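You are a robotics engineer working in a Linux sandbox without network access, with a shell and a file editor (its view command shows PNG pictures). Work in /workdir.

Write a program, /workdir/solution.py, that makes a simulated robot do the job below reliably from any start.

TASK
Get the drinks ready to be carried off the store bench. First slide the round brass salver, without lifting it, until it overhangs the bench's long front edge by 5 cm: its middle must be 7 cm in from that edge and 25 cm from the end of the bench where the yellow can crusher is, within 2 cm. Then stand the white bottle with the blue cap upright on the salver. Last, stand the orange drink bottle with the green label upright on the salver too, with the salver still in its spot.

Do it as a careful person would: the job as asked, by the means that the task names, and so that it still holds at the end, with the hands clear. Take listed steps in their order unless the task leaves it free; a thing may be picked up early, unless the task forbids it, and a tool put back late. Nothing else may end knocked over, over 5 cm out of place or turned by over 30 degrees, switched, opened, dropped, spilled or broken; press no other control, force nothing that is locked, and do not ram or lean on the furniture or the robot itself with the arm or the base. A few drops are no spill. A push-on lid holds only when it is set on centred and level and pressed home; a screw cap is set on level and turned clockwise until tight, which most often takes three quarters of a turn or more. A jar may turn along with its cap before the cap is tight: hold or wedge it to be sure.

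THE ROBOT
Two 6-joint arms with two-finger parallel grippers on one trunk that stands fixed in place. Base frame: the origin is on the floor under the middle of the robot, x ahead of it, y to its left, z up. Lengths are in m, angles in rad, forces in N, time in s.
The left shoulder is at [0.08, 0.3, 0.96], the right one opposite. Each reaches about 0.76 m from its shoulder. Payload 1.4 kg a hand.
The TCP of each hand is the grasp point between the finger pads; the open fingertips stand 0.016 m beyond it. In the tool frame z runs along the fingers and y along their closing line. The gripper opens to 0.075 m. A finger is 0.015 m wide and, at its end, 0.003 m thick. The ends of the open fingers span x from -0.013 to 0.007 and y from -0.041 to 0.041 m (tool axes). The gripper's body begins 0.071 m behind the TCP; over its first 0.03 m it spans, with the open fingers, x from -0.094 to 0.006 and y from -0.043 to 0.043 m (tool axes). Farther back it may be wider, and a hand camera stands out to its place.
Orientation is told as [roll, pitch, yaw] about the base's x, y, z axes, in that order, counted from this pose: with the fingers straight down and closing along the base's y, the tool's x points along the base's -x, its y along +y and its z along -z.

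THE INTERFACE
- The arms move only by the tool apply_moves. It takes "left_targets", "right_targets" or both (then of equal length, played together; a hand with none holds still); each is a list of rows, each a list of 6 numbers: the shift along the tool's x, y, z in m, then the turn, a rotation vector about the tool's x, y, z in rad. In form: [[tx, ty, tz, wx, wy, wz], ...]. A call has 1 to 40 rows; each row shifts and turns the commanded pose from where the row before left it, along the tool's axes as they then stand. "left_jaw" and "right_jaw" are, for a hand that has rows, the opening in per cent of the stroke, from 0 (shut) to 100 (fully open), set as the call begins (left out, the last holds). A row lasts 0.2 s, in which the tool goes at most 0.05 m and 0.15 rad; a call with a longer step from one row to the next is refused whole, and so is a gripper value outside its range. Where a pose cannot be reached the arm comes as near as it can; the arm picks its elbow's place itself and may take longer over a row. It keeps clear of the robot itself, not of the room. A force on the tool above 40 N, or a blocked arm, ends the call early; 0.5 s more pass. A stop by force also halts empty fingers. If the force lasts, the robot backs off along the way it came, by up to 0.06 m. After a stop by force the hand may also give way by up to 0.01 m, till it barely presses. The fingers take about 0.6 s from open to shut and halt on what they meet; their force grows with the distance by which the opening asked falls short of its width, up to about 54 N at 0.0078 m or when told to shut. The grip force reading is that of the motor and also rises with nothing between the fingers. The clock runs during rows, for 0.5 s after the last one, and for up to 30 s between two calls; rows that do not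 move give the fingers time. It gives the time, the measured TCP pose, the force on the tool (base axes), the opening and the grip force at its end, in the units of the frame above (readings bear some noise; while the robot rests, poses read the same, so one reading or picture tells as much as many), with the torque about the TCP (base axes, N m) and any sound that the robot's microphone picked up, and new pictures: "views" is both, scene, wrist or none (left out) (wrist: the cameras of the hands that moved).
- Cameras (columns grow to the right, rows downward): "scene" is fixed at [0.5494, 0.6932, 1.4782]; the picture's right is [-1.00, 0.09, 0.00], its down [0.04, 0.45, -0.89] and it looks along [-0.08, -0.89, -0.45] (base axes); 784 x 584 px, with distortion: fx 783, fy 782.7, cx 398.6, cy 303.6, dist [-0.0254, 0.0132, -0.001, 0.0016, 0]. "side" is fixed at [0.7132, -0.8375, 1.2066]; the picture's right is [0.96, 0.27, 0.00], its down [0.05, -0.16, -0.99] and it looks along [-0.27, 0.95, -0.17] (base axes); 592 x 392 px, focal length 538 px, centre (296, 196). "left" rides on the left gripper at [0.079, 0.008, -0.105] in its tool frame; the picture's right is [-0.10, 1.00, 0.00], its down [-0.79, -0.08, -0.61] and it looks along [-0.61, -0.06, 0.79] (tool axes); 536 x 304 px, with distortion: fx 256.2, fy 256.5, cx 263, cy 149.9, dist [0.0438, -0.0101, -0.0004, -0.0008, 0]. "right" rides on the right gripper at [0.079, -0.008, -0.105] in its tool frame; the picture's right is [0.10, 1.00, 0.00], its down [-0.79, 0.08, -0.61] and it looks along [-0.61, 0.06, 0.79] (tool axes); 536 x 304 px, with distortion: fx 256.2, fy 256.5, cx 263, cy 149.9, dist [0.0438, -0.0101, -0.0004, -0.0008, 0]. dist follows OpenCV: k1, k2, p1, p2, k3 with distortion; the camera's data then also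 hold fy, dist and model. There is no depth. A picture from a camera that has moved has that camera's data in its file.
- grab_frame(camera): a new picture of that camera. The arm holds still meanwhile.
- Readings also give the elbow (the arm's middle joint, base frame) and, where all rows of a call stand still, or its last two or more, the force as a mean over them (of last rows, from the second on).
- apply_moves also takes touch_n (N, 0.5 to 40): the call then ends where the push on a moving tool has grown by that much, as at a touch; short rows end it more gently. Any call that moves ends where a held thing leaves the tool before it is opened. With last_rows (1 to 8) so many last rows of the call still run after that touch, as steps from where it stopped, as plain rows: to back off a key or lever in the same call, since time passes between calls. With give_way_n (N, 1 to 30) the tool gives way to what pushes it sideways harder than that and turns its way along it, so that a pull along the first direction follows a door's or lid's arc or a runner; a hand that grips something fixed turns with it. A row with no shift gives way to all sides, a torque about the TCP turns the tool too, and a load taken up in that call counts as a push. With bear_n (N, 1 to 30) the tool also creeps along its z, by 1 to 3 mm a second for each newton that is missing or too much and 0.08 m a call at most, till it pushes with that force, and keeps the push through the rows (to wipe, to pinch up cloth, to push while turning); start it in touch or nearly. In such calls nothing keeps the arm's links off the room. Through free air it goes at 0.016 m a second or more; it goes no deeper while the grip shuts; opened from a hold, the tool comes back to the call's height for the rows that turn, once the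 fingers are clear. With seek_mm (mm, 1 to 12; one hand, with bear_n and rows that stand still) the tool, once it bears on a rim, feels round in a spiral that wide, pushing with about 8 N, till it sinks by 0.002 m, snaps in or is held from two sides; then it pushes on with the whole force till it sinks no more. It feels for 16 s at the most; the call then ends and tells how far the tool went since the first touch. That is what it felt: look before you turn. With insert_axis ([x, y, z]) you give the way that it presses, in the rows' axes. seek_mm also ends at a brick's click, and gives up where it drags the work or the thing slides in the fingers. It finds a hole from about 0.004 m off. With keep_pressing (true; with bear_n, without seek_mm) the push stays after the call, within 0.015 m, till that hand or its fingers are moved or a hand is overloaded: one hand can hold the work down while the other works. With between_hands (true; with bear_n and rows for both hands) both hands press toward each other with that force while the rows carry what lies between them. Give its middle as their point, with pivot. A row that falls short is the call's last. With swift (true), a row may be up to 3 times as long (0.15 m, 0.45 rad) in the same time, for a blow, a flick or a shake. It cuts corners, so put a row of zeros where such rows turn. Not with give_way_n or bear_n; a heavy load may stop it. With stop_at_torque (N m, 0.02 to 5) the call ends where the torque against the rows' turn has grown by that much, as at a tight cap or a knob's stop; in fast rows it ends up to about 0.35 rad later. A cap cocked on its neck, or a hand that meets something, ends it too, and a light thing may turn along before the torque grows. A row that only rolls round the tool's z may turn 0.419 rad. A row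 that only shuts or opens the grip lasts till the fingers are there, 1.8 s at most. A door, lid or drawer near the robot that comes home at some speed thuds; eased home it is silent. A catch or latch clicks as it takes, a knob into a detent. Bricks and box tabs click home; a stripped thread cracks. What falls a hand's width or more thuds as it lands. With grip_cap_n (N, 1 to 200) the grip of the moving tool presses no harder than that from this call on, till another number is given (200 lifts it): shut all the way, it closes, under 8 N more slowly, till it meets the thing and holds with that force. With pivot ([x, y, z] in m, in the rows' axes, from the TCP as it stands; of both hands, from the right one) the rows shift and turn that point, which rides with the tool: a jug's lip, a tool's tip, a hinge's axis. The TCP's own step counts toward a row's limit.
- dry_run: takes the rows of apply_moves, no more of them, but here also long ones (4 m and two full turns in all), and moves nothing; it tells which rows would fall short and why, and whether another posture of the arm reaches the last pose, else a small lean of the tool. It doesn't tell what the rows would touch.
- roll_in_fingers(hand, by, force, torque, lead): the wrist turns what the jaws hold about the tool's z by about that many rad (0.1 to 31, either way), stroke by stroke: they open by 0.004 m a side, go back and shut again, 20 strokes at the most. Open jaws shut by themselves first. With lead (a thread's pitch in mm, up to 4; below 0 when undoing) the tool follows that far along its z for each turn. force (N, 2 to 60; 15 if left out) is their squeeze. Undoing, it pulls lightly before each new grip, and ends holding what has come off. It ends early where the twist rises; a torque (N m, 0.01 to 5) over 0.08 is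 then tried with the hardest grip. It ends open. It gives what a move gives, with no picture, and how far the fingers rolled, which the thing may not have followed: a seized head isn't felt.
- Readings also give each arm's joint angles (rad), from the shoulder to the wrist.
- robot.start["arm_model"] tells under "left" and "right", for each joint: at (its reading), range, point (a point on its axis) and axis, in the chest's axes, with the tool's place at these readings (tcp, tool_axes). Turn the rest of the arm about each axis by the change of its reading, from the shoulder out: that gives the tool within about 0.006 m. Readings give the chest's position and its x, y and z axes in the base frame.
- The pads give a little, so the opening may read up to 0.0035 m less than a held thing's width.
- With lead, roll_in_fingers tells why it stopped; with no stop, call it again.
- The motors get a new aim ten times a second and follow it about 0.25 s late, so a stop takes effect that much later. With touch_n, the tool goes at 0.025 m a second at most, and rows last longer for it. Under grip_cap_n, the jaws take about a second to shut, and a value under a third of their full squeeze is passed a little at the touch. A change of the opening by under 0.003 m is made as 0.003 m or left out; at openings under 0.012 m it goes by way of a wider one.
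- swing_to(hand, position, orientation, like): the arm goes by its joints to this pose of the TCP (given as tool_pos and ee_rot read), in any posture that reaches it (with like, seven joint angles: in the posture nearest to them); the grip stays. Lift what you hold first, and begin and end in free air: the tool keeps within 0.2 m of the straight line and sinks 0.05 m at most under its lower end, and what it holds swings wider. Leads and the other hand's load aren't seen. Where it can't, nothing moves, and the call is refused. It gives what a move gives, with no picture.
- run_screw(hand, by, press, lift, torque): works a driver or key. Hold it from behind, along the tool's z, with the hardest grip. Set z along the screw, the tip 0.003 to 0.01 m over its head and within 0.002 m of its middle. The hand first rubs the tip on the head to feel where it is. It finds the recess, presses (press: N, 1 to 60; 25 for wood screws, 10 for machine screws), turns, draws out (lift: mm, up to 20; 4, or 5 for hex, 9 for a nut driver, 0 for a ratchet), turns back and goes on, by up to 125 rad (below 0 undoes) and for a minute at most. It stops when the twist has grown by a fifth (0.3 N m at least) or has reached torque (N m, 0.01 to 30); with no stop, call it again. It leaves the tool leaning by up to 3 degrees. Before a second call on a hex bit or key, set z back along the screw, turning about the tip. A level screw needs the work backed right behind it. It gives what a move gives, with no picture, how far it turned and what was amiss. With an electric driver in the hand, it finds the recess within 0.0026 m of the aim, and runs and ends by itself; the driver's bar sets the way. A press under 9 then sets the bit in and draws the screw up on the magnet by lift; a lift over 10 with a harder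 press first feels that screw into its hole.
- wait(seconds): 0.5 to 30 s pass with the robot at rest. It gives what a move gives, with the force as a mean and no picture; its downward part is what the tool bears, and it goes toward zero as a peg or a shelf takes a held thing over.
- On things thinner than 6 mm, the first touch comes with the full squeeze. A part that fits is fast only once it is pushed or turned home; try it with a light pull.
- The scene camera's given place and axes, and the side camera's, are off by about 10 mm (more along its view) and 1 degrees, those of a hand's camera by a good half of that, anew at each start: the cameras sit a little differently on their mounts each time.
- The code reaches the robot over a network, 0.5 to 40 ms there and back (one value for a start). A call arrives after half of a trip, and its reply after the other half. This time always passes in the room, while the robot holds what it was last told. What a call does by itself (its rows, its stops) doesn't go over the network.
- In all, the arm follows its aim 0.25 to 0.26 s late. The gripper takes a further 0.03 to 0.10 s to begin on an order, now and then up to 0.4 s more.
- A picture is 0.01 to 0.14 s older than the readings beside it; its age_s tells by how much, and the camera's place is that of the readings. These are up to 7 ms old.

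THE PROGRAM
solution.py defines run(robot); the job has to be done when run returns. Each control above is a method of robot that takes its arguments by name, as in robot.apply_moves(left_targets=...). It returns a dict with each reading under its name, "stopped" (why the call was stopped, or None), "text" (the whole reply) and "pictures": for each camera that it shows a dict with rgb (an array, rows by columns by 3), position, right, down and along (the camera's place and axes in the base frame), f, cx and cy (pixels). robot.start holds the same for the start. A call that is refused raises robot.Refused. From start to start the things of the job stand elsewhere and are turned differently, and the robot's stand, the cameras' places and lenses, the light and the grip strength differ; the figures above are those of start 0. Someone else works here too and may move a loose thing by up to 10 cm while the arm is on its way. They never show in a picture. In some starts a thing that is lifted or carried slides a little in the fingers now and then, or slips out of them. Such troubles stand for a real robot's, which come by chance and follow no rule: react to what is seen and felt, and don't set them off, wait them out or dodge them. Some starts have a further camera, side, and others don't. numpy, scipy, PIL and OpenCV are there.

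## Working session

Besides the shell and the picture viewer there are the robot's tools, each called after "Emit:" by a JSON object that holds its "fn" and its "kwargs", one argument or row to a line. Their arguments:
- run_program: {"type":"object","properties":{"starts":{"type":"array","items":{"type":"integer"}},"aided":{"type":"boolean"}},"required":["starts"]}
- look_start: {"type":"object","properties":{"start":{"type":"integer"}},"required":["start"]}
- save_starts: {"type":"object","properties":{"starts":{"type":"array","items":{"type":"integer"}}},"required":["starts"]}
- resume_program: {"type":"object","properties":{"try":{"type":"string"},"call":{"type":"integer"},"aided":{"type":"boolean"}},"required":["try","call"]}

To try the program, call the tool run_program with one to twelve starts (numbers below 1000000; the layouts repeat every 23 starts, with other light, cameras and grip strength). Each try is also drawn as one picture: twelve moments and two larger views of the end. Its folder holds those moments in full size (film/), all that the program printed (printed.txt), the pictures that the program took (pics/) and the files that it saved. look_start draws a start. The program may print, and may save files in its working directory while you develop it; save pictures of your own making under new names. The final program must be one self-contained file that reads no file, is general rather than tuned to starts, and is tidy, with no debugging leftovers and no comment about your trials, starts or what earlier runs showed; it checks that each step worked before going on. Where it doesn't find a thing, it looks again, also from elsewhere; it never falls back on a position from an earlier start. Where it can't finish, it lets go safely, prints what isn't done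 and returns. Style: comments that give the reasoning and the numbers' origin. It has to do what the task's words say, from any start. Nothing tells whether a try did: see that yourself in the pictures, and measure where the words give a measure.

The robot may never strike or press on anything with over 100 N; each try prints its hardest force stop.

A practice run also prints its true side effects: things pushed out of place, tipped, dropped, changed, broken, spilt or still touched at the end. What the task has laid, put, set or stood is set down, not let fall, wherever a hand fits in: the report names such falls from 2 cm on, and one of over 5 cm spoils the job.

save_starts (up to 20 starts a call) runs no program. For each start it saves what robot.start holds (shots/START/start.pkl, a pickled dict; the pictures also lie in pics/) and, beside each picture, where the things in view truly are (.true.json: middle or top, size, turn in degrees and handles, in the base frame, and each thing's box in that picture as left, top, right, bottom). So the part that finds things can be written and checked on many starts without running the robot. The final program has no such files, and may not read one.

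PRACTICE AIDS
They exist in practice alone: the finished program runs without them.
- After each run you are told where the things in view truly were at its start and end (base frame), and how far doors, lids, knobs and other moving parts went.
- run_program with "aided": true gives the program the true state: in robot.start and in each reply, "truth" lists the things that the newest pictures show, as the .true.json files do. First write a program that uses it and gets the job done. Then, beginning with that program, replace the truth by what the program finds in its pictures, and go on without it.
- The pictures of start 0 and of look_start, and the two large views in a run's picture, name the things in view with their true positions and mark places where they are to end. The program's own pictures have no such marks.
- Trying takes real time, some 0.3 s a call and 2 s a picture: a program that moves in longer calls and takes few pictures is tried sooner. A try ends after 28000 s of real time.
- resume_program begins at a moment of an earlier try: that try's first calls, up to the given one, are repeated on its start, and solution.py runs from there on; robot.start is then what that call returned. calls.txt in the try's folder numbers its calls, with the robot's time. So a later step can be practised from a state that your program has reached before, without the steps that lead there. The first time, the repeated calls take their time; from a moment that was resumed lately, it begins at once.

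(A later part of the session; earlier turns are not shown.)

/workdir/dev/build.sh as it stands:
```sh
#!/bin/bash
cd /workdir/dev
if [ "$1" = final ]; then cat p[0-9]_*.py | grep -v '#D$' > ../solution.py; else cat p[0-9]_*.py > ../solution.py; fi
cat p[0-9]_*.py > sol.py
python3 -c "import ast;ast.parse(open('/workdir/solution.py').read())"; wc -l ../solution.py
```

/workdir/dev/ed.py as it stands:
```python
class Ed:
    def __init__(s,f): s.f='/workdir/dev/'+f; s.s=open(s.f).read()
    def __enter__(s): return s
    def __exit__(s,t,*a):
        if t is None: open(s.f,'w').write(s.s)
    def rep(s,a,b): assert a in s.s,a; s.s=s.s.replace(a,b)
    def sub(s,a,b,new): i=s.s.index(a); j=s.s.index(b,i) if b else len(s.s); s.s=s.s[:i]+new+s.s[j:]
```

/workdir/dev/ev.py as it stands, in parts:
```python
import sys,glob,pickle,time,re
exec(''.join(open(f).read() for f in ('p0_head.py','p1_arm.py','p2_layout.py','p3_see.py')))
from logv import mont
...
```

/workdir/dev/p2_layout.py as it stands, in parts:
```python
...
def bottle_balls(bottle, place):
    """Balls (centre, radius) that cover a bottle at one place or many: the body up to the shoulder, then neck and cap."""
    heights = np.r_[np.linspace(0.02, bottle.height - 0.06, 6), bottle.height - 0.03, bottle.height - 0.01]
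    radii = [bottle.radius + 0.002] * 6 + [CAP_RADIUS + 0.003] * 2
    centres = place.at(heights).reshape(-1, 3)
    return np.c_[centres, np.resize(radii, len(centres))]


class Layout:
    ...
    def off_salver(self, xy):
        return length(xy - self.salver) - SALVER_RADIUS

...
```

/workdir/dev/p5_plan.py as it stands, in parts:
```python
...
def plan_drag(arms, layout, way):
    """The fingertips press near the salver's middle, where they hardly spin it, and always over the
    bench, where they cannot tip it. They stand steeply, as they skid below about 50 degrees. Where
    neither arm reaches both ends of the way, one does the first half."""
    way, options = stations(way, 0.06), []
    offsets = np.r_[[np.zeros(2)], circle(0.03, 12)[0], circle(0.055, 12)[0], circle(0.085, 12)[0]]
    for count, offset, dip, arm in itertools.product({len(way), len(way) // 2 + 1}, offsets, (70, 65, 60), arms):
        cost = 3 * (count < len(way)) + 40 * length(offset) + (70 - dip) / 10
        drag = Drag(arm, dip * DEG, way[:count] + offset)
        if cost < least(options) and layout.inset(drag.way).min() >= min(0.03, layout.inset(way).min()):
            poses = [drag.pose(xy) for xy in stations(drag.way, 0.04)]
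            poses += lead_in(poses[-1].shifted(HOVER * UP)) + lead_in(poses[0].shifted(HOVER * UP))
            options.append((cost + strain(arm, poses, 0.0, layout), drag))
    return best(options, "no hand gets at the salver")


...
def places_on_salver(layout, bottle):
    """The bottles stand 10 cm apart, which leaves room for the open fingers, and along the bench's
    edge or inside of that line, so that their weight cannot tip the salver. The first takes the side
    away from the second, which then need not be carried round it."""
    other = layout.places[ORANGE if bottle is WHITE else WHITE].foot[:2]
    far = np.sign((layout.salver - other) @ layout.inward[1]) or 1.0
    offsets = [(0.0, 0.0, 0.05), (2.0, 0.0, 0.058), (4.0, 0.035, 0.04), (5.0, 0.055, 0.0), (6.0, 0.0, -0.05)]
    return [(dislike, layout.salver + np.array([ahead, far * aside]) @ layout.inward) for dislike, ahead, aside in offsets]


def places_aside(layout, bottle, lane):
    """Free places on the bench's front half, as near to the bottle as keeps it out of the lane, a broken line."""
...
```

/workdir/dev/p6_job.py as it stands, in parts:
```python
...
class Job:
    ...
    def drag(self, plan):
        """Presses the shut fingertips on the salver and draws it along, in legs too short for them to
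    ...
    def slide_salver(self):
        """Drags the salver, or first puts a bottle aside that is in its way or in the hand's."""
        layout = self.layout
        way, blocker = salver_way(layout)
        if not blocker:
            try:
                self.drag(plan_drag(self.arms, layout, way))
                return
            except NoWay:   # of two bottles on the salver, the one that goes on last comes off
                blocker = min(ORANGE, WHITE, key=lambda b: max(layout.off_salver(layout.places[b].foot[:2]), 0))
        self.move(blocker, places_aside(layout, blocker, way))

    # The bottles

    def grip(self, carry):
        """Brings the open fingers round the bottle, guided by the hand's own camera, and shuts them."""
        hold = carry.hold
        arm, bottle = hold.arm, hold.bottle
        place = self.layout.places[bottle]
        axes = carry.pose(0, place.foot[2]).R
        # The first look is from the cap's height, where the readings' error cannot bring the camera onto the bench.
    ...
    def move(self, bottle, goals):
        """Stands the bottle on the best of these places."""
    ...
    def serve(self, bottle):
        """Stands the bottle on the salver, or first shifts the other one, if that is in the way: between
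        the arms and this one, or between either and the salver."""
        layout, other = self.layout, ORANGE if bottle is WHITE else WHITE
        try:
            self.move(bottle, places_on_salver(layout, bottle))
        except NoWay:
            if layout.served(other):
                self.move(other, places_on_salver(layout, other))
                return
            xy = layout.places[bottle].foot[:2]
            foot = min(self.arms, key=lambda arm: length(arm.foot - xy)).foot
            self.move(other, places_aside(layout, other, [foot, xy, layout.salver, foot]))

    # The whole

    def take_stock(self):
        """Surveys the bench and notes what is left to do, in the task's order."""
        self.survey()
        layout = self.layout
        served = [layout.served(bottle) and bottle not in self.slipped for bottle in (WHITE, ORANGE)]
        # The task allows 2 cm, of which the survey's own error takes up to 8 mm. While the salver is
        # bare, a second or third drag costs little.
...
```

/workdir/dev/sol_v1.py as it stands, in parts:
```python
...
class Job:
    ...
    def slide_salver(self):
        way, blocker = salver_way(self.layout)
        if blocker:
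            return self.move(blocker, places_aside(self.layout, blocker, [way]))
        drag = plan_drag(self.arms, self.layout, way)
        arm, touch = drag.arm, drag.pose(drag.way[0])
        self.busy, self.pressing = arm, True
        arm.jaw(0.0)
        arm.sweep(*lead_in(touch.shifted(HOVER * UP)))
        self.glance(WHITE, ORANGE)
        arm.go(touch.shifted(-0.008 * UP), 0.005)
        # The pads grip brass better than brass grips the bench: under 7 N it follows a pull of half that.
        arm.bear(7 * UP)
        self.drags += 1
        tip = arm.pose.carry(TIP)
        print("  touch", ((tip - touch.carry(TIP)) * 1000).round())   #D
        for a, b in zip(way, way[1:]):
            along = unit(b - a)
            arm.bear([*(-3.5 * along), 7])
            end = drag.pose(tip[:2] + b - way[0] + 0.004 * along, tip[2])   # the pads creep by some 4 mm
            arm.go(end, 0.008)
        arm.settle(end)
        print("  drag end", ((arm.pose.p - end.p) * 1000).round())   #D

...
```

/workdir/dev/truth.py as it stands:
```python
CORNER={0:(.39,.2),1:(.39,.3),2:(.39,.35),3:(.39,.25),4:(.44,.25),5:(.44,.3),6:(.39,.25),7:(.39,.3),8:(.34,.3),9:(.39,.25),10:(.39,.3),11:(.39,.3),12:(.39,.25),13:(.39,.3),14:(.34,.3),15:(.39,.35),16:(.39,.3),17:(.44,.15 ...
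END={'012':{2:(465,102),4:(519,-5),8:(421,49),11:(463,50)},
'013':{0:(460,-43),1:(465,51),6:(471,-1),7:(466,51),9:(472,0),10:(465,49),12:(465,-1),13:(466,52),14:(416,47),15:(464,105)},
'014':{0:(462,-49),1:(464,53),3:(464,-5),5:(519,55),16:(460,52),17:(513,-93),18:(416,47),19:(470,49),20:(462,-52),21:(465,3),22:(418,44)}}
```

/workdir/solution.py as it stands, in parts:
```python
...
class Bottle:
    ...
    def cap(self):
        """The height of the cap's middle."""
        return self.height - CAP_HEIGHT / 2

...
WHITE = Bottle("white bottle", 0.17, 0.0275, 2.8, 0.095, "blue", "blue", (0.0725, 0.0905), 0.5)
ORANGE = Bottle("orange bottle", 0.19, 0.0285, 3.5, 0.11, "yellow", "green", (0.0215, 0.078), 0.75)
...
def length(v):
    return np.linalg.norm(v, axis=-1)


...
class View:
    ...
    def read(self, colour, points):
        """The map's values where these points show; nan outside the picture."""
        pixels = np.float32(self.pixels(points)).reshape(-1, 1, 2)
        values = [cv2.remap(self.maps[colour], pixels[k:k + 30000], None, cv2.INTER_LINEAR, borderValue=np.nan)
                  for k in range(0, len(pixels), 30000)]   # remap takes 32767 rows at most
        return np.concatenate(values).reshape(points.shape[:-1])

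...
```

```bash
cd /workdir/dev && python3 - <<'E'
from ed import Ed
with Ed('p6_job.py') as e:
    e.sub('''        if not blocker:
''','''    # The bottles''','''        if blocker:
            self.move(blocker, places_aside(layout, blocker, way))
            return
        try:
            self.drag(plan_drag(self.arms, layout, way))
        except NoWay:   # of two bottles on the salver, the one that goes on last comes off
            nearest = min(ORANGE, WHITE, key=lambda b: max(layout.off_salver(layout.places[b].foot[:2]), 0))
            self.move(nearest, places_aside(layout, nearest, way))
            raise

''')
    e.sub('''                self.move(other, places_on_salver(layout, other))
''','''    # The whole''','''                self.move(other, places_on_salver(layout, other))
            else:
                xy = layout.places[bottle].foot[:2]
                foot = min(self.arms, key=lambda arm: length(arm.foot - xy)).foot
                self.move(other, places_aside(layout, other, [foot, xy, layout.salver, foot]))
            raise

''')
with Ed('p5_plan.py') as e:
    e.rep('''bench, where they cannot tip it. They stand steeply, as they skid below about 50 degrees. Where
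''','''bench, where they cannot tip it. The fingers stand steeply, so that only their ends bear on it. Where
''')
    e.rep('''    return [(dislike, layout.salver + np.array([ahead, far * aside]) @ layout.inward) for dislike, ahead, aside in offsets]''',
'''    return [(cost, layout.salver + np.array([ahead, far * aside]) @ layout.inward) for cost, ahead, aside in offsets]''')
with Ed('p2_layout.py') as e:
    e.rep('''"""Balls (centre, radius) that cover a bottle at one place or many: the body up to the shoulder, then neck and cap."""''','''"""Balls (centre, radius) that cover a bottle at one place or many: the body, then neck and cap."""''')
E
./build.sh final; cd ..; awk 'length>120{print FILENAME": "FNR}' solution.py; grep -n -E "#D|open\(|pickle|truth|[Ss]tart [0-9]|trial|earlier|runs?\b" solution.py; grep -n "print(" solution.py; python3 - <<'E'
import ast,re,collections
s=open('/workdir/solution.py').read(); t=ast.parse(s)
w=collections.Counter(re.findall(r'\w+',s))
print('once:',[n.name for n in ast.walk(t) if isinstance(n,(ast.FunctionDef,ast.ClassDef)) and w[n.name]<2])
loads={n.id for n in ast.walk(t) if isinstance(n,ast.Name) and isinstance(n.ctx,ast.Load)}
for f in [t]+[n for n in ast.walk(t) if isinstance(n,ast.FunctionDef)]:
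    L={n.id for n in ast.walk(f) if isinstance(n,ast.Name) and isinstance(n.ctx,ast.Load)}
    S={n.id for n in ast.walk(f) if isinstance(n,ast.Name) and isinstance(n.ctx,ast.Store)}|({a.arg for a in f.args.args} if f is not t else set())
    if S-L-{'_','self'}: print(getattr(f,'name','module'),S-L-{'_','self'})
attrs={n.attr for n in ast.walk(t) if isinstance(n,ast.Attribute) and isinstance(n.ctx,ast.Load)}
print('unused methods',[m.name for c in t.body if isinstance(c,ast.ClassDef) for m in c.body if isinstance(m,ast.FunctionDef) and m.name not in attrs and m.name[0]!='_'])
import builtins
defs={n.id for n in ast.walk(t) if isinstance(n,ast.Name) and isinstance(n.ctx,ast.Store)}|{n.name for n in ast.walk(t) if isinstance(n,(ast.FunctionDef,ast.ClassDef,ast.ExceptHandler))}|{n.arg for n in ast.walk(t) if isinstance(n,ast.arg)}
print('undefined/imported',loads-defs-set(dir(builtins)))
E
```

```text
1245 ../solution.py
1013:        """Where the bottle is as the arm's own readings count, which are up to 3 cm off the truth. As
1236:def run(robot):
1230:                print(f"While {name}, {trouble}.")
1241:        print(f"Stopping, as {trouble}.")
1243:        print("Not done: " + "; ".join(job.undone) + ".")
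1245:        print("Done: the salver is in its spot with both bottles upright on it.")
once: ['run']
module {'p', 'JOINTS', 'STIFFNESS', 'waist', 'sure', 'weight', 'band_colour', 'bottom', 'cap_colour'}
unused methods []
undefined/imported {'least_squares', 'functools', 'np', 'cv2', 'dataclass', 'Rotation', 'itertools'}
```

```bash
cd /workdir/dev && sed -i 's/which are up to 3 cm off the truth\. As/which may be up to 3 cm off. As/' p6_job.py && ./build.sh final && md5sum ../solution.py
```

```text
1245 ../solution.py
320ec5516794eee60a31dcbe29f3184e  ../solution.py
```

Emit:
{"fn": "run_program", "kwargs": {
  "starts": [81,82,83,84,85,86,87,88,89,90,91,92]
}}

```text
start 81: the program ran to its end; ended at 175 s after 145 calls; force stops 0; side effects: none; picture: runs/026_start81/film.png
truly, at the start (base frame, m): brass salver middle [0.516, -0.204, 0.909], turned -168.0 degrees; ayran bottle middle [0.509, 0.2, 0.985], turned -68.0 degrees; guava drink bottle middle [0.743, 0.218, 0.995], turned 98.0 degrees
truly, at the end (base frame, m): brass salver middle [0.467, -0.001, 0.909], turned -166.0 degrees; store bench top [0.67, -0.8, 0.9], turned 90.0 degrees; ayran bottle middle [0.464, -0.046, 1.003], turned -101.0 degrees; guava drink bottle middle [0.46, 0.054, 1.013], turned 43.0 degrees
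truly, parts that move: can crusher lever turns from 0 (shut) to 88 (open) degrees: -0 at the start, -0 to -0 on the way, -0 at the end
Done: the salver is in its spot with both bottles upright on it.

start 82: the program ran to its end; ended at 136 s after 114 calls; force stops 0; side effects: none; picture: runs/026_start82/film.png
truly, at the start (base frame, m): brass salver middle [0.504, -0.077, 0.909], turned 166.0 degrees; ayran bottle middle [0.497, 0.247, 0.985], turned 82.0 degrees; guava drink bottle middle [0.731, 0.199, 0.995], turned -37.0 degrees
truly, at the end (base frame, m): brass salver middle [0.462, 0.045, 0.909], turned 172.0 degrees; ayran bottle middle [0.464, -0.006, 1.003], turned 53.0 degrees; guava drink bottle middle [0.463, 0.099, 1.013], turned -57.0 degrees
truly, parts that move: can crusher lever turns from 0 (shut) to 88 (open) degrees: -0 at the start, -0 to -0 on the way, -0 at the end
Done: the salver is in its spot with both bottles upright on it.

start 83: the simulator could not run this start; take another

start 84: the program ran to its end; ended at 143 s after 116 calls; force stops 0; side effects: none; picture: runs/026_start84/film.png
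truly, at the start (base frame, m): brass salver middle [0.505, -0.001, 0.909], turned 105.0 degrees; ayran bottle middle [0.601, 0.317, 0.985], turned 7.0 degrees; guava drink bottle middle [0.775, 0.284, 0.995], turned -12.0 degrees; store bench door 2 middle [0.433, -0.44, 0.483], turned to 0.0 degrees (shut 0.0, open 88.0)
truly, at the end (base frame, m): brass salver middle [0.463, 0.101, 0.909], turned 107.0 degrees; store bench top [0.67, -0.7, 0.9], turned 90.0 degrees; ayran bottle middle [0.461, 0.061, 1.003], turned -26.0 degrees; guava drink bottle middle [0.467, 0.153, 1.013], turned -27.0 degrees
truly, parts that move: store bench door 2 turns from 0 (shut) to 88 (open) degrees: 0 at the start, 0 to 0 on the way, 0 at the end; can crusher lever turns from 0 (shut) to 88 (open) degrees: -0 at the start, -0 to -0 on the way, -0 at the end
Done: the salver is in its spot with both bottles upright on it.

start 85: the program ran to its end; ended at 134 s after 119 calls; force stops 0; side effects: none; picture: runs/026_start85/film.png
truly, at the start (base frame, m): brass salver middle [0.5, -0.083, 0.909], turned 90.0 degrees; ayran bottle middle [0.493, 0.25, 0.985], turned 152.0 degrees; guava drink bottle middle [0.61, 0.231, 0.995], turned -133.0 degrees
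truly, at the end (base frame, m): brass salver middle [0.466, 0.046, 0.909], turned 95.0 degrees; ayran bottle middle [0.471, 0.007, 1.003], turned 123.0 degrees; guava drink bottle middle [0.47, 0.104, 1.013], turned 178.0 degrees
truly, parts that move: can crusher lever turns from 0 (shut) to 88 (open) degrees: -0 at the start, -0 to -0 on the way, -0 at the end
Done: the salver is in its spot with both bottles upright on it.

start 86: the program ran to its end; ended at 197 s after 155 calls; force stops 0; side effects: none; picture: runs/026_start86/film.png
truly, at the start (base frame, m): brass salver middle [0.56, -0.148, 0.909], turned -7.0 degrees; ayran bottle middle [0.476, 0.075, 0.985], turned 92.0 degrees; guava drink bottle middle [0.771, 0.112, 0.995], turned 34.0 degrees; store bench door 1 middle [0.483, -0.12, 0.483], turned to 0.0 degrees (shut 0.0, open 88.0)
truly, at the end (base frame, m): brass salver middle [0.517, -0.105, 0.909], turned -6.0 degrees; store bench top [0.72, -0.9, 0.9], turned 90.0 degrees; ayran bottle middle [0.521, -0.156, 1.003], turned 69.0 degrees; guava drink bottle middle [0.517, -0.051, 1.013], turned 19.0 degrees
truly, parts that move: store bench door 1 turns from 0 (shut) to 88 (open) degrees: 0 at the start, 0 to 0 on the way, 0 at the end; can crusher lever turns from 0 (shut) to 88 (open) degrees: -0 at the start, -0 to -0 on the way, -0 at the end
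While sliding the salver to its spot, the salver is not where it should be.
While standing the orange bottle on the salver, the left arm was stopped in row 3 (left hand): the held thing left the tool.
Done: the salver is in its spot with both bottles upright on it.

start 87: the program ran to its end; ended at 196 s after 164 calls; force stops 0; side effects: none; picture: runs/026_start87/film.png
truly, at the start (base frame, m): brass salver middle [0.458, -0.161, 0.909], turned -100.0 degrees; ayran bottle middle [0.428, 0.254, 0.985], turned 97.0 degrees; guava drink bottle middle [0.591, 0.251, 0.995], turned 0.0 degrees
truly, at the end (base frame, m): brass salver middle [0.412, 0.047, 0.909], turned -91.0 degrees; store bench top [0.62, -0.75, 0.9], turned 90.0 degrees; ayran bottle middle [0.416, 0.0, 1.003], turned 64.0 degrees; guava drink bottle middle [0.41, 0.108, 1.013], turned -24.0 degrees
truly, parts that move: can crusher lever turns from 0 (shut) to 88 (open) degrees: -0 at the start, -0 to -0 on the way, -0 at the end
While sliding the salver to its spot, the salver is not where it should be.
Done: the salver is in its spot with both bottles upright on it.

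start 88: the program ran to its end; ended at 163 s after 133 calls; force stops 0; side effects: none; picture: runs/026_start88/film.png
truly, at the start (base frame, m): brass salver middle [0.5, -0.055, 0.909], turned 90.0 degrees; ayran bottle middle [0.53, 0.233, 0.985], turned -64.0 degrees; guava drink bottle middle [0.641, 0.207, 0.995], turned 146.0 degrees
truly, at the end (base frame, m): brass salver middle [0.462, 0.053, 0.909], turned 90.0 degrees; store bench top [0.67, -0.75, 0.9], turned 90.0 degrees; ayran bottle middle [0.466, 0.004, 1.003], turned -95.0 degrees; guava drink bottle middle [0.462, 0.11, 1.013], turned 121.0 degrees
truly, parts that move: can crusher lever turns from 0 (shut) to 88 (open) degrees: -0 at the start, -0 to -0 on the way, -0 at the end
Done: the salver is in its spot with both bottles upright on it.

start 89: the program ran to its end; ended at 139 s after 114 calls; force stops 0; side effects: none; picture: runs/026_start89/film.png
truly, at the start (base frame, m): brass salver middle [0.522, -0.2, 0.91], turned 90.0 degrees; ayran bottle middle [0.53, 0.113, 0.985], turned 78.0 degrees; guava drink bottle middle [0.695, 0.084, 0.995], turned -45.0 degrees
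truly, at the end (base frame, m): brass salver middle [0.464, -0.052, 0.909], turned 96.0 degrees; ayran bottle middle [0.468, -0.099, 1.003], turned 67.0 degrees; guava drink bottle middle [0.461, 0.002, 1.013], turned -66.0 degrees
truly, parts that move: can crusher lever turns from 0 (shut) to 88 (open) degrees: -0 at the start, -0 to -0 on the way, -0 at the end
Done: the salver is in its spot with both bottles upright on it.

start 90: the program ran to its end; ended at 135 s after 111 calls; force stops 0; side effects: none; picture: runs/026_start90/film.png
truly, at the start (base frame, m): brass salver middle [0.499, -0.067, 0.909], turned 86.0 degrees; ayran bottle middle [0.441, 0.189, 0.985], turned 158.0 degrees; guava drink bottle middle [0.741, 0.162, 0.995], turned -180.0 degrees
truly, at the end (base frame, m): brass salver middle [0.468, 0.0, 0.909], turned 90.0 degrees; store bench top [0.67, -0.8, 0.9], turned 90.0 degrees; ayran bottle middle [0.471, -0.044, 1.003], turned 133.0 degrees; guava drink bottle middle [0.464, 0.052, 1.013], turned 156.0 degrees
truly, parts that move: can crusher lever turns from 0 (shut) to 88 (open) degrees: -0 at the start, -0 to -0 on the way, -0 at the end
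Done: the salver is in its spot with both bottles upright on it.

start 91: the program ran to its end; ended at 133 s after 116 calls; force stops 0; side effects: none; picture: runs/026_start91/film.png
truly, at the start (base frame, m): brass salver middle [0.458, -0.084, 0.909], turned 1.0 degrees; ayran bottle middle [0.514, 0.219, 0.985], turned 21.0 degrees; guava drink bottle middle [0.67, 0.121, 0.995], turned -51.0 degrees
truly, at the end (base frame, m): brass salver middle [0.415, 0.054, 0.909], turned 5.0 degrees; ayran bottle middle [0.425, 0.008, 1.003], turned -8.0 degrees; guava drink bottle middle [0.413, 0.1, 1.013], turned -80.0 degrees
truly, parts that move: can crusher lever turns from 0 (shut) to 88 (open) degrees: -0 at the start, -0 to -0 on the way, -0 at the end
Done: the salver is in its spot with both bottles upright on it.

start 92: the program ran to its end; ended at 147 s after 126 calls; force stops 0; side effects: none; picture: runs/026_start92/film.png
truly, at the start (base frame, m): brass salver middle [0.514, -0.256, 0.909], turned 177.0 degrees; ayran bottle middle [0.515, 0.15, 0.985], turned -146.0 degrees; guava drink bottle middle [0.741, 0.045, 0.995], turned 37.0 degrees
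truly, at the end (base frame, m): brass salver middle [0.463, -0.045, 0.909], turned -174.0 degrees; store bench top [0.67, -0.85, 0.9], turned 90.0 degrees; ayran bottle middle [0.468, -0.093, 1.003], turned -172.0 degrees; guava drink bottle middle [0.461, 0.005, 1.013], turned 21.0 degrees
truly, parts that move: can crusher lever turns from 0 (shut) to 88 (open) degrees: -0 at the start, -0 to -0 on the way, -0 at the end
Done: the salver is in its spot with both bottles upright on it.
```

Emit:
{"fn": "run_program", "kwargs": {
  "starts": [93,94,95,96,97,98,99,100,101,102,103,106]
}}

```text
start 93: the program ran to its end; ended at 139 s after 122 calls; force stops 0; side effects: none; picture: runs/027_start93/film.png
truly, at the start (base frame, m): brass salver middle [0.51, -0.145, 0.909], turned -92.0 degrees; ayran bottle middle [0.441, 0.244, 0.985], turned -121.0 degrees; guava drink bottle middle [0.677, 0.144, 0.995], turned 73.0 degrees
truly, at the end (base frame, m): brass salver middle [0.464, 0.052, 0.909], turned -81.0 degrees; ayran bottle middle [0.472, 0.013, 1.003], turned -148.0 degrees; guava drink bottle middle [0.464, 0.102, 1.013], turned 46.0 degrees
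truly, parts that move: can crusher lever turns from 0 (shut) to 88 (open) degrees: -0 at the start, -0 to -0 on the way, -0 at the end
Done: the salver is in its spot with both bottles upright on it.

start 94: the program ran to its end; ended at 131 s after 107 calls; force stops 0; side effects: none; picture: runs/027_start94/film.png
truly, at the start (base frame, m): brass salver middle [0.503, 0.053, 0.909], turned 174.0 degrees; ayran bottle middle [0.471, 0.28, 0.985], turned 125.0 degrees; guava drink bottle middle [0.775, 0.263, 0.995], turned 73.0 degrees; store bench door 2 middle [0.433, -0.44, 0.483], turned to 0.0 degrees (shut 0.0, open 88.0)
truly, at the end (base frame, m): brass salver middle [0.46, 0.104, 0.909], turned 175.0 degrees; store bench top [0.67, -0.7, 0.9], turned 90.0 degrees; ayran bottle middle [0.467, 0.063, 1.003], turned 99.0 degrees; guava drink bottle middle [0.46, 0.156, 1.013], turned 55.0 degrees
truly, parts that move: store bench door 2 turns from 0 (shut) to 88 (open) degrees: 0 at the start, 0 to 0 on the way, 0 at the end; can crusher lever turns from 0 (shut) to 88 (open) degrees: -0 at the start, -0 to -0 on the way, -0 at the end
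Done: the salver is in its spot with both bottles upright on it.

start 95: the program ran to its end; ended at 138 s after 115 calls; force stops 0; side effects: none; picture: runs/027_start95/film.png
truly, at the start (base frame, m): brass salver middle [0.518, -0.157, 0.909], turned 76.0 degrees; ayran bottle middle [0.506, 0.213, 0.985], turned 123.0 degrees; guava drink bottle middle [0.659, 0.185, 0.995], turned -114.0 degrees
truly, at the end (base frame, m): brass salver middle [0.465, -0.004, 0.909], turned 82.0 degrees; store bench top [0.67, -0.8, 0.9], turned 90.0 degrees; ayran bottle middle [0.465, -0.051, 1.003], turned 94.0 degrees; guava drink bottle middle [0.463, 0.05, 1.013], turned -135.0 degrees
truly, parts that move: can crusher lever turns from 0 (shut) to 88 (open) degrees: -0 at the start, -0 to -0 on the way, -0 at the end
Done: the salver is in its spot with both bottles upright on it.

start 96: the program ran to its end; ended at 140 s after 112 calls; force stops 0; side effects: none; picture: runs/027_start96/film.png
truly, at the start (base frame, m): brass salver middle [0.558, -0.136, 0.909], turned 11.0 degrees; store bench top [0.72, -0.8, 0.9], turned 90.0 degrees; ayran bottle middle [0.53, 0.216, 0.985], turned 6.0 degrees; guava drink bottle middle [0.736, 0.077, 0.995], turned -9.0 degrees
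truly, at the end (base frame, m): brass salver middle [0.515, 0.003, 0.909], turned 8.0 degrees; store bench top [0.72, -0.8, 0.9], turned 90.0 degrees; ayran bottle middle [0.519, -0.042, 1.003], turned -22.0 degrees; guava drink bottle middle [0.509, 0.047, 1.013], turned -25.0 degrees
truly, parts that move: can crusher lever turns from 0 (shut) to 88 (open) degrees: -0 at the start, -0 to -0 on the way, -0 at the end
Done: the salver is in its spot with both bottles upright on it.

start 97: the program ran to its end; ended at 162 s after 131 calls; force stops 0; side effects: none; picture: runs/027_start97/film.png
truly, at the start (base frame, m): brass salver middle [0.55, -0.083, 0.909], turned 90.0 degrees; ayran bottle middle [0.564, 0.215, 0.985], turned 92.0 degrees; guava drink bottle middle [0.693, 0.233, 0.995], turned 170.0 degrees
truly, at the end (base frame, m): brass salver middle [0.51, 0.05, 0.909], turned 79.0 degrees; ayran bottle middle [0.517, 0.005, 1.003], turned 68.0 degrees; guava drink bottle middle [0.514, 0.103, 1.013], turned 153.0 degrees
truly, parts that move: can crusher lever turns from 0 (shut) to 88 (open) degrees: -0 at the start, -0 to -0 on the way, -0 at the end
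Done: the salver is in its spot with both bottles upright on it.

start 98: the program ran to its end; ended at 135 s after 114 calls; force stops 0; side effects: none; picture: runs/027_start98/film.png
truly, at the start (base frame, m): brass salver middle [0.491, -0.14, 0.909], turned -96.0 degrees; ayran bottle middle [0.502, 0.213, 0.985], turned -162.0 degrees; guava drink bottle middle [0.654, 0.074, 0.995], turned 113.0 degrees
truly, at the end (base frame, m): brass salver middle [0.468, -0.002, 0.909], turned -94.0 degrees; store bench top [0.67, -0.8, 0.9], turned 90.0 degrees; ayran bottle middle [0.473, -0.045, 1.003], turned 170.0 degrees; guava drink bottle middle [0.456, 0.046, 1.013], turned 73.0 degrees
truly, parts that move: can crusher lever turns from 0 (shut) to 88 (open) degrees: -0 at the start, -0 to -0 on the way, -0 at the end
Done: the salver is in its spot with both bottles upright on it.

start 99: the program ran to its end; ended at 136 s after 118 calls; force stops 0; side effects: none; picture: runs/027_start99/film.png
truly, at the start (base frame, m): brass salver middle [0.5, -0.112, 0.909], turned -83.0 degrees; ayran bottle middle [0.537, 0.264, 0.985], turned -154.0 degrees; guava drink bottle middle [0.704, 0.148, 0.995], turned -93.0 degrees
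truly, at the end (base frame, m): brass salver middle [0.465, 0.044, 0.909], turned -77.0 degrees; store bench top [0.67, -0.75, 0.9], turned 90.0 degrees; ayran bottle middle [0.472, 0.002, 1.003], turned 174.0 degrees; guava drink bottle middle [0.469, 0.099, 1.013], turned -134.0 degrees
truly, parts that move: can crusher lever turns from 0 (shut) to 88 (open) degrees: -0 at the start, -0 to -0 on the way, -0 at the end
Done: the salver is in its spot with both bottles upright on it.

start 100: the program ran to its end; ended at 148 s after 126 calls; force stops 0; side effects: none; picture: runs/027_start100/film.png
truly, at the start (base frame, m): brass salver middle [0.464, -0.154, 0.909], turned -94.0 degrees; ayran bottle middle [0.593, 0.193, 0.985], turned -16.0 degrees; guava drink bottle middle [0.618, 0.275, 0.995], turned 1.0 degrees
truly, at the end (base frame, m): brass salver middle [0.412, 0.051, 0.909], turned -89.0 degrees; store bench top [0.62, -0.75, 0.9], turned 90.0 degrees; ayran bottle middle [0.424, 0.003, 1.003], turned -70.0 degrees; guava drink bottle middle [0.414, 0.11, 1.013], turned -26.0 degrees
truly, parts that move: can crusher lever turns from 0 (shut) to 88 (open) degrees: -0 at the start, -0 to -0 on the way, -0 at the end
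Done: the salver is in its spot with both bottles upright on it.

start 101: the program ran to its end; ended at 172 s after 147 calls; force stops 0; side effects: none; picture: runs/027_start101/film.png
truly, at the start (base frame, m): brass salver middle [0.524, -0.181, 0.909], turned 10.0 degrees; ayran bottle middle [0.585, 0.205, 0.985], turned -102.0 degrees; guava drink bottle middle [0.675, 0.144, 0.995], turned 155.0 degrees
truly, at the end (base frame, m): brass salver middle [0.467, 0.005, 0.909], turned 22.0 degrees; ayran bottle middle [0.471, -0.042, 1.003], turned -132.0 degrees; guava drink bottle middle [0.467, 0.059, 1.013], turned 123.0 degrees
truly, parts that move: can crusher lever turns from 0 (shut) to 88 (open) degrees: -0 at the start, -0 to -0 on the way, -0 at the end
Done: the salver is in its spot with both bottles upright on it.

start 102: the program ran to its end; ended at 162 s after 132 calls; force stops 0; side effects: none; picture: runs/027_start102/film.png
truly, at the start (base frame, m): brass salver middle [0.493, -0.032, 0.909], turned 92.0 degrees; ayran bottle middle [0.459, 0.233, 0.985], turned -80.0 degrees; guava drink bottle middle [0.685, 0.263, 0.995], turned 164.0 degrees
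truly, at the end (base frame, m): brass salver middle [0.469, 0.055, 0.909], turned 93.0 degrees; store bench top [0.67, -0.75, 0.9], turned 90.0 degrees; ayran bottle middle [0.483, 0.009, 1.003], turned -105.0 degrees; guava drink bottle middle [0.474, 0.116, 1.013], turned 147.0 degrees
truly, parts that move: can crusher lever turns from 0 (shut) to 88 (open) degrees: -0 at the start, -0 to -0 on the way, -0 at the end
Done: the salver is in its spot with both bottles upright on it.

start 103: the program ran to its end; ended at 201 s after 169 calls; force stops 0; side effects: none; picture: runs/027_start103/film.png
truly, at the start (base frame, m): brass salver middle [0.506, -0.162, 0.909], turned -180.0 degrees; ayran bottle middle [0.644, 0.277, 0.985], turned 89.0 degrees; guava drink bottle middle [0.63, 0.135, 0.995], turned -24.0 degrees
truly, at the end (base frame, m): brass salver middle [0.465, 0.054, 0.909], turned -176.0 degrees; store bench top [0.67, -0.75, 0.9], turned 90.0 degrees; ayran bottle middle [0.471, 0.005, 1.003], turned 56.0 degrees; guava drink bottle middle [0.463, 0.1, 1.013], turned -30.0 degrees
truly, parts that move: can crusher lever turns from 0 (shut) to 88 (open) degrees: -0 at the start, -0 to -0 on the way, -0 at the end
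While standing the orange bottle on the salver, the left arm was stopped in row 6 (left hand): the held thing left the tool.
Done: the salver is in its spot with both bottles upright on it.

start 106: the program ran to its end; ended at 130 s after 111 calls; force stops 0; side effects: none; picture: runs/027_start106/film.png
truly, at the start (base frame, m): brass salver middle [0.461, -0.109, 0.909], turned -164.0 degrees; ayran bottle middle [0.394, 0.246, 0.985], turned -117.0 degrees; guava drink bottle middle [0.61, 0.146, 0.995], turned -32.0 degrees
truly, at the end (base frame, m): brass salver middle [0.416, 0.046, 0.909], turned -161.0 degrees; ayran bottle middle [0.421, 0.006, 1.003], turned -148.0 degrees; guava drink bottle middle [0.414, 0.099, 1.013], turned -76.0 degrees
truly, parts that move: can crusher lever turns from 0 (shut) to 88 (open) degrees: -0 at the start, -0 to -0 on the way, -0 at the end
Done: the salver is in its spot with both bottles upright on it.
```

View /workdir/runs/026_start86/film.png

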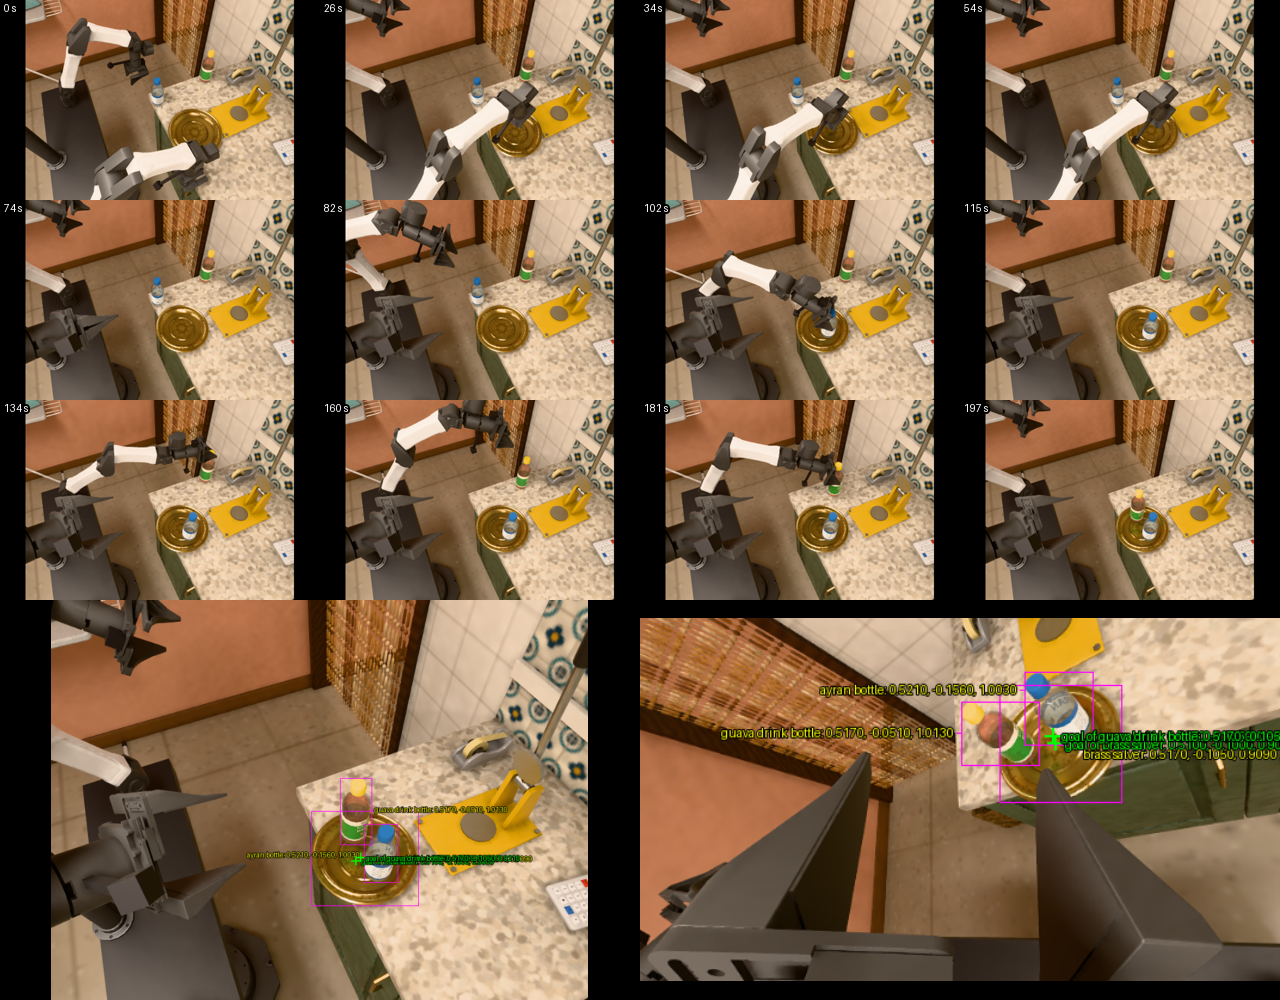

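```bash
cd /workdir/dev && md5sum ../solution.py && python3 - <<'E'
import numpy as np
from truth import CORNER
E={81:(467,-1),82:(462,45),84:(463,101),85:(466,46),86:(517,-105),87:(412,47),88:(462,53),89:(464,-52),90:(468,0),91:(415,54),92:(463,-45),93:(464,52),94:(460,104),95:(465,-4),96:(515,3),97:(510,50),98:(468,-2),99:(465,44),100:(412,51),101:(467,5),102:(469,55),103:(465,54),106:(416,46)}
d={s:round(float(np.linalg.norm(np.array(e)-1000*(np.array(CORNER[s%23])+[.07,-.25]))),1) for s,e in E.items()}
print(len(d),len({s%23 for s in d}),'max mm',max(d.values()),'median',np.median(list(d.values())))
E
cat ../runs/02[67]_*/printed.txt | sort | uniq -c
```

```text
320ec5516794eee60a31dcbe29f3184e  ../solution.py
23 23 max mm 10.3 median 6.4
     23 Done: the salver is in its spot with both bottles upright on it.
      2 While sliding the salver to its spot, the salver is not where it should be.
      1 While standing the orange bottle on the salver, the left arm was stopped in row 3 (left hand): the held thing left the tool.
      1 While standing the orange bottle on the salver, the left arm was stopped in row 6 (left hand): the held thing left the tool.
```

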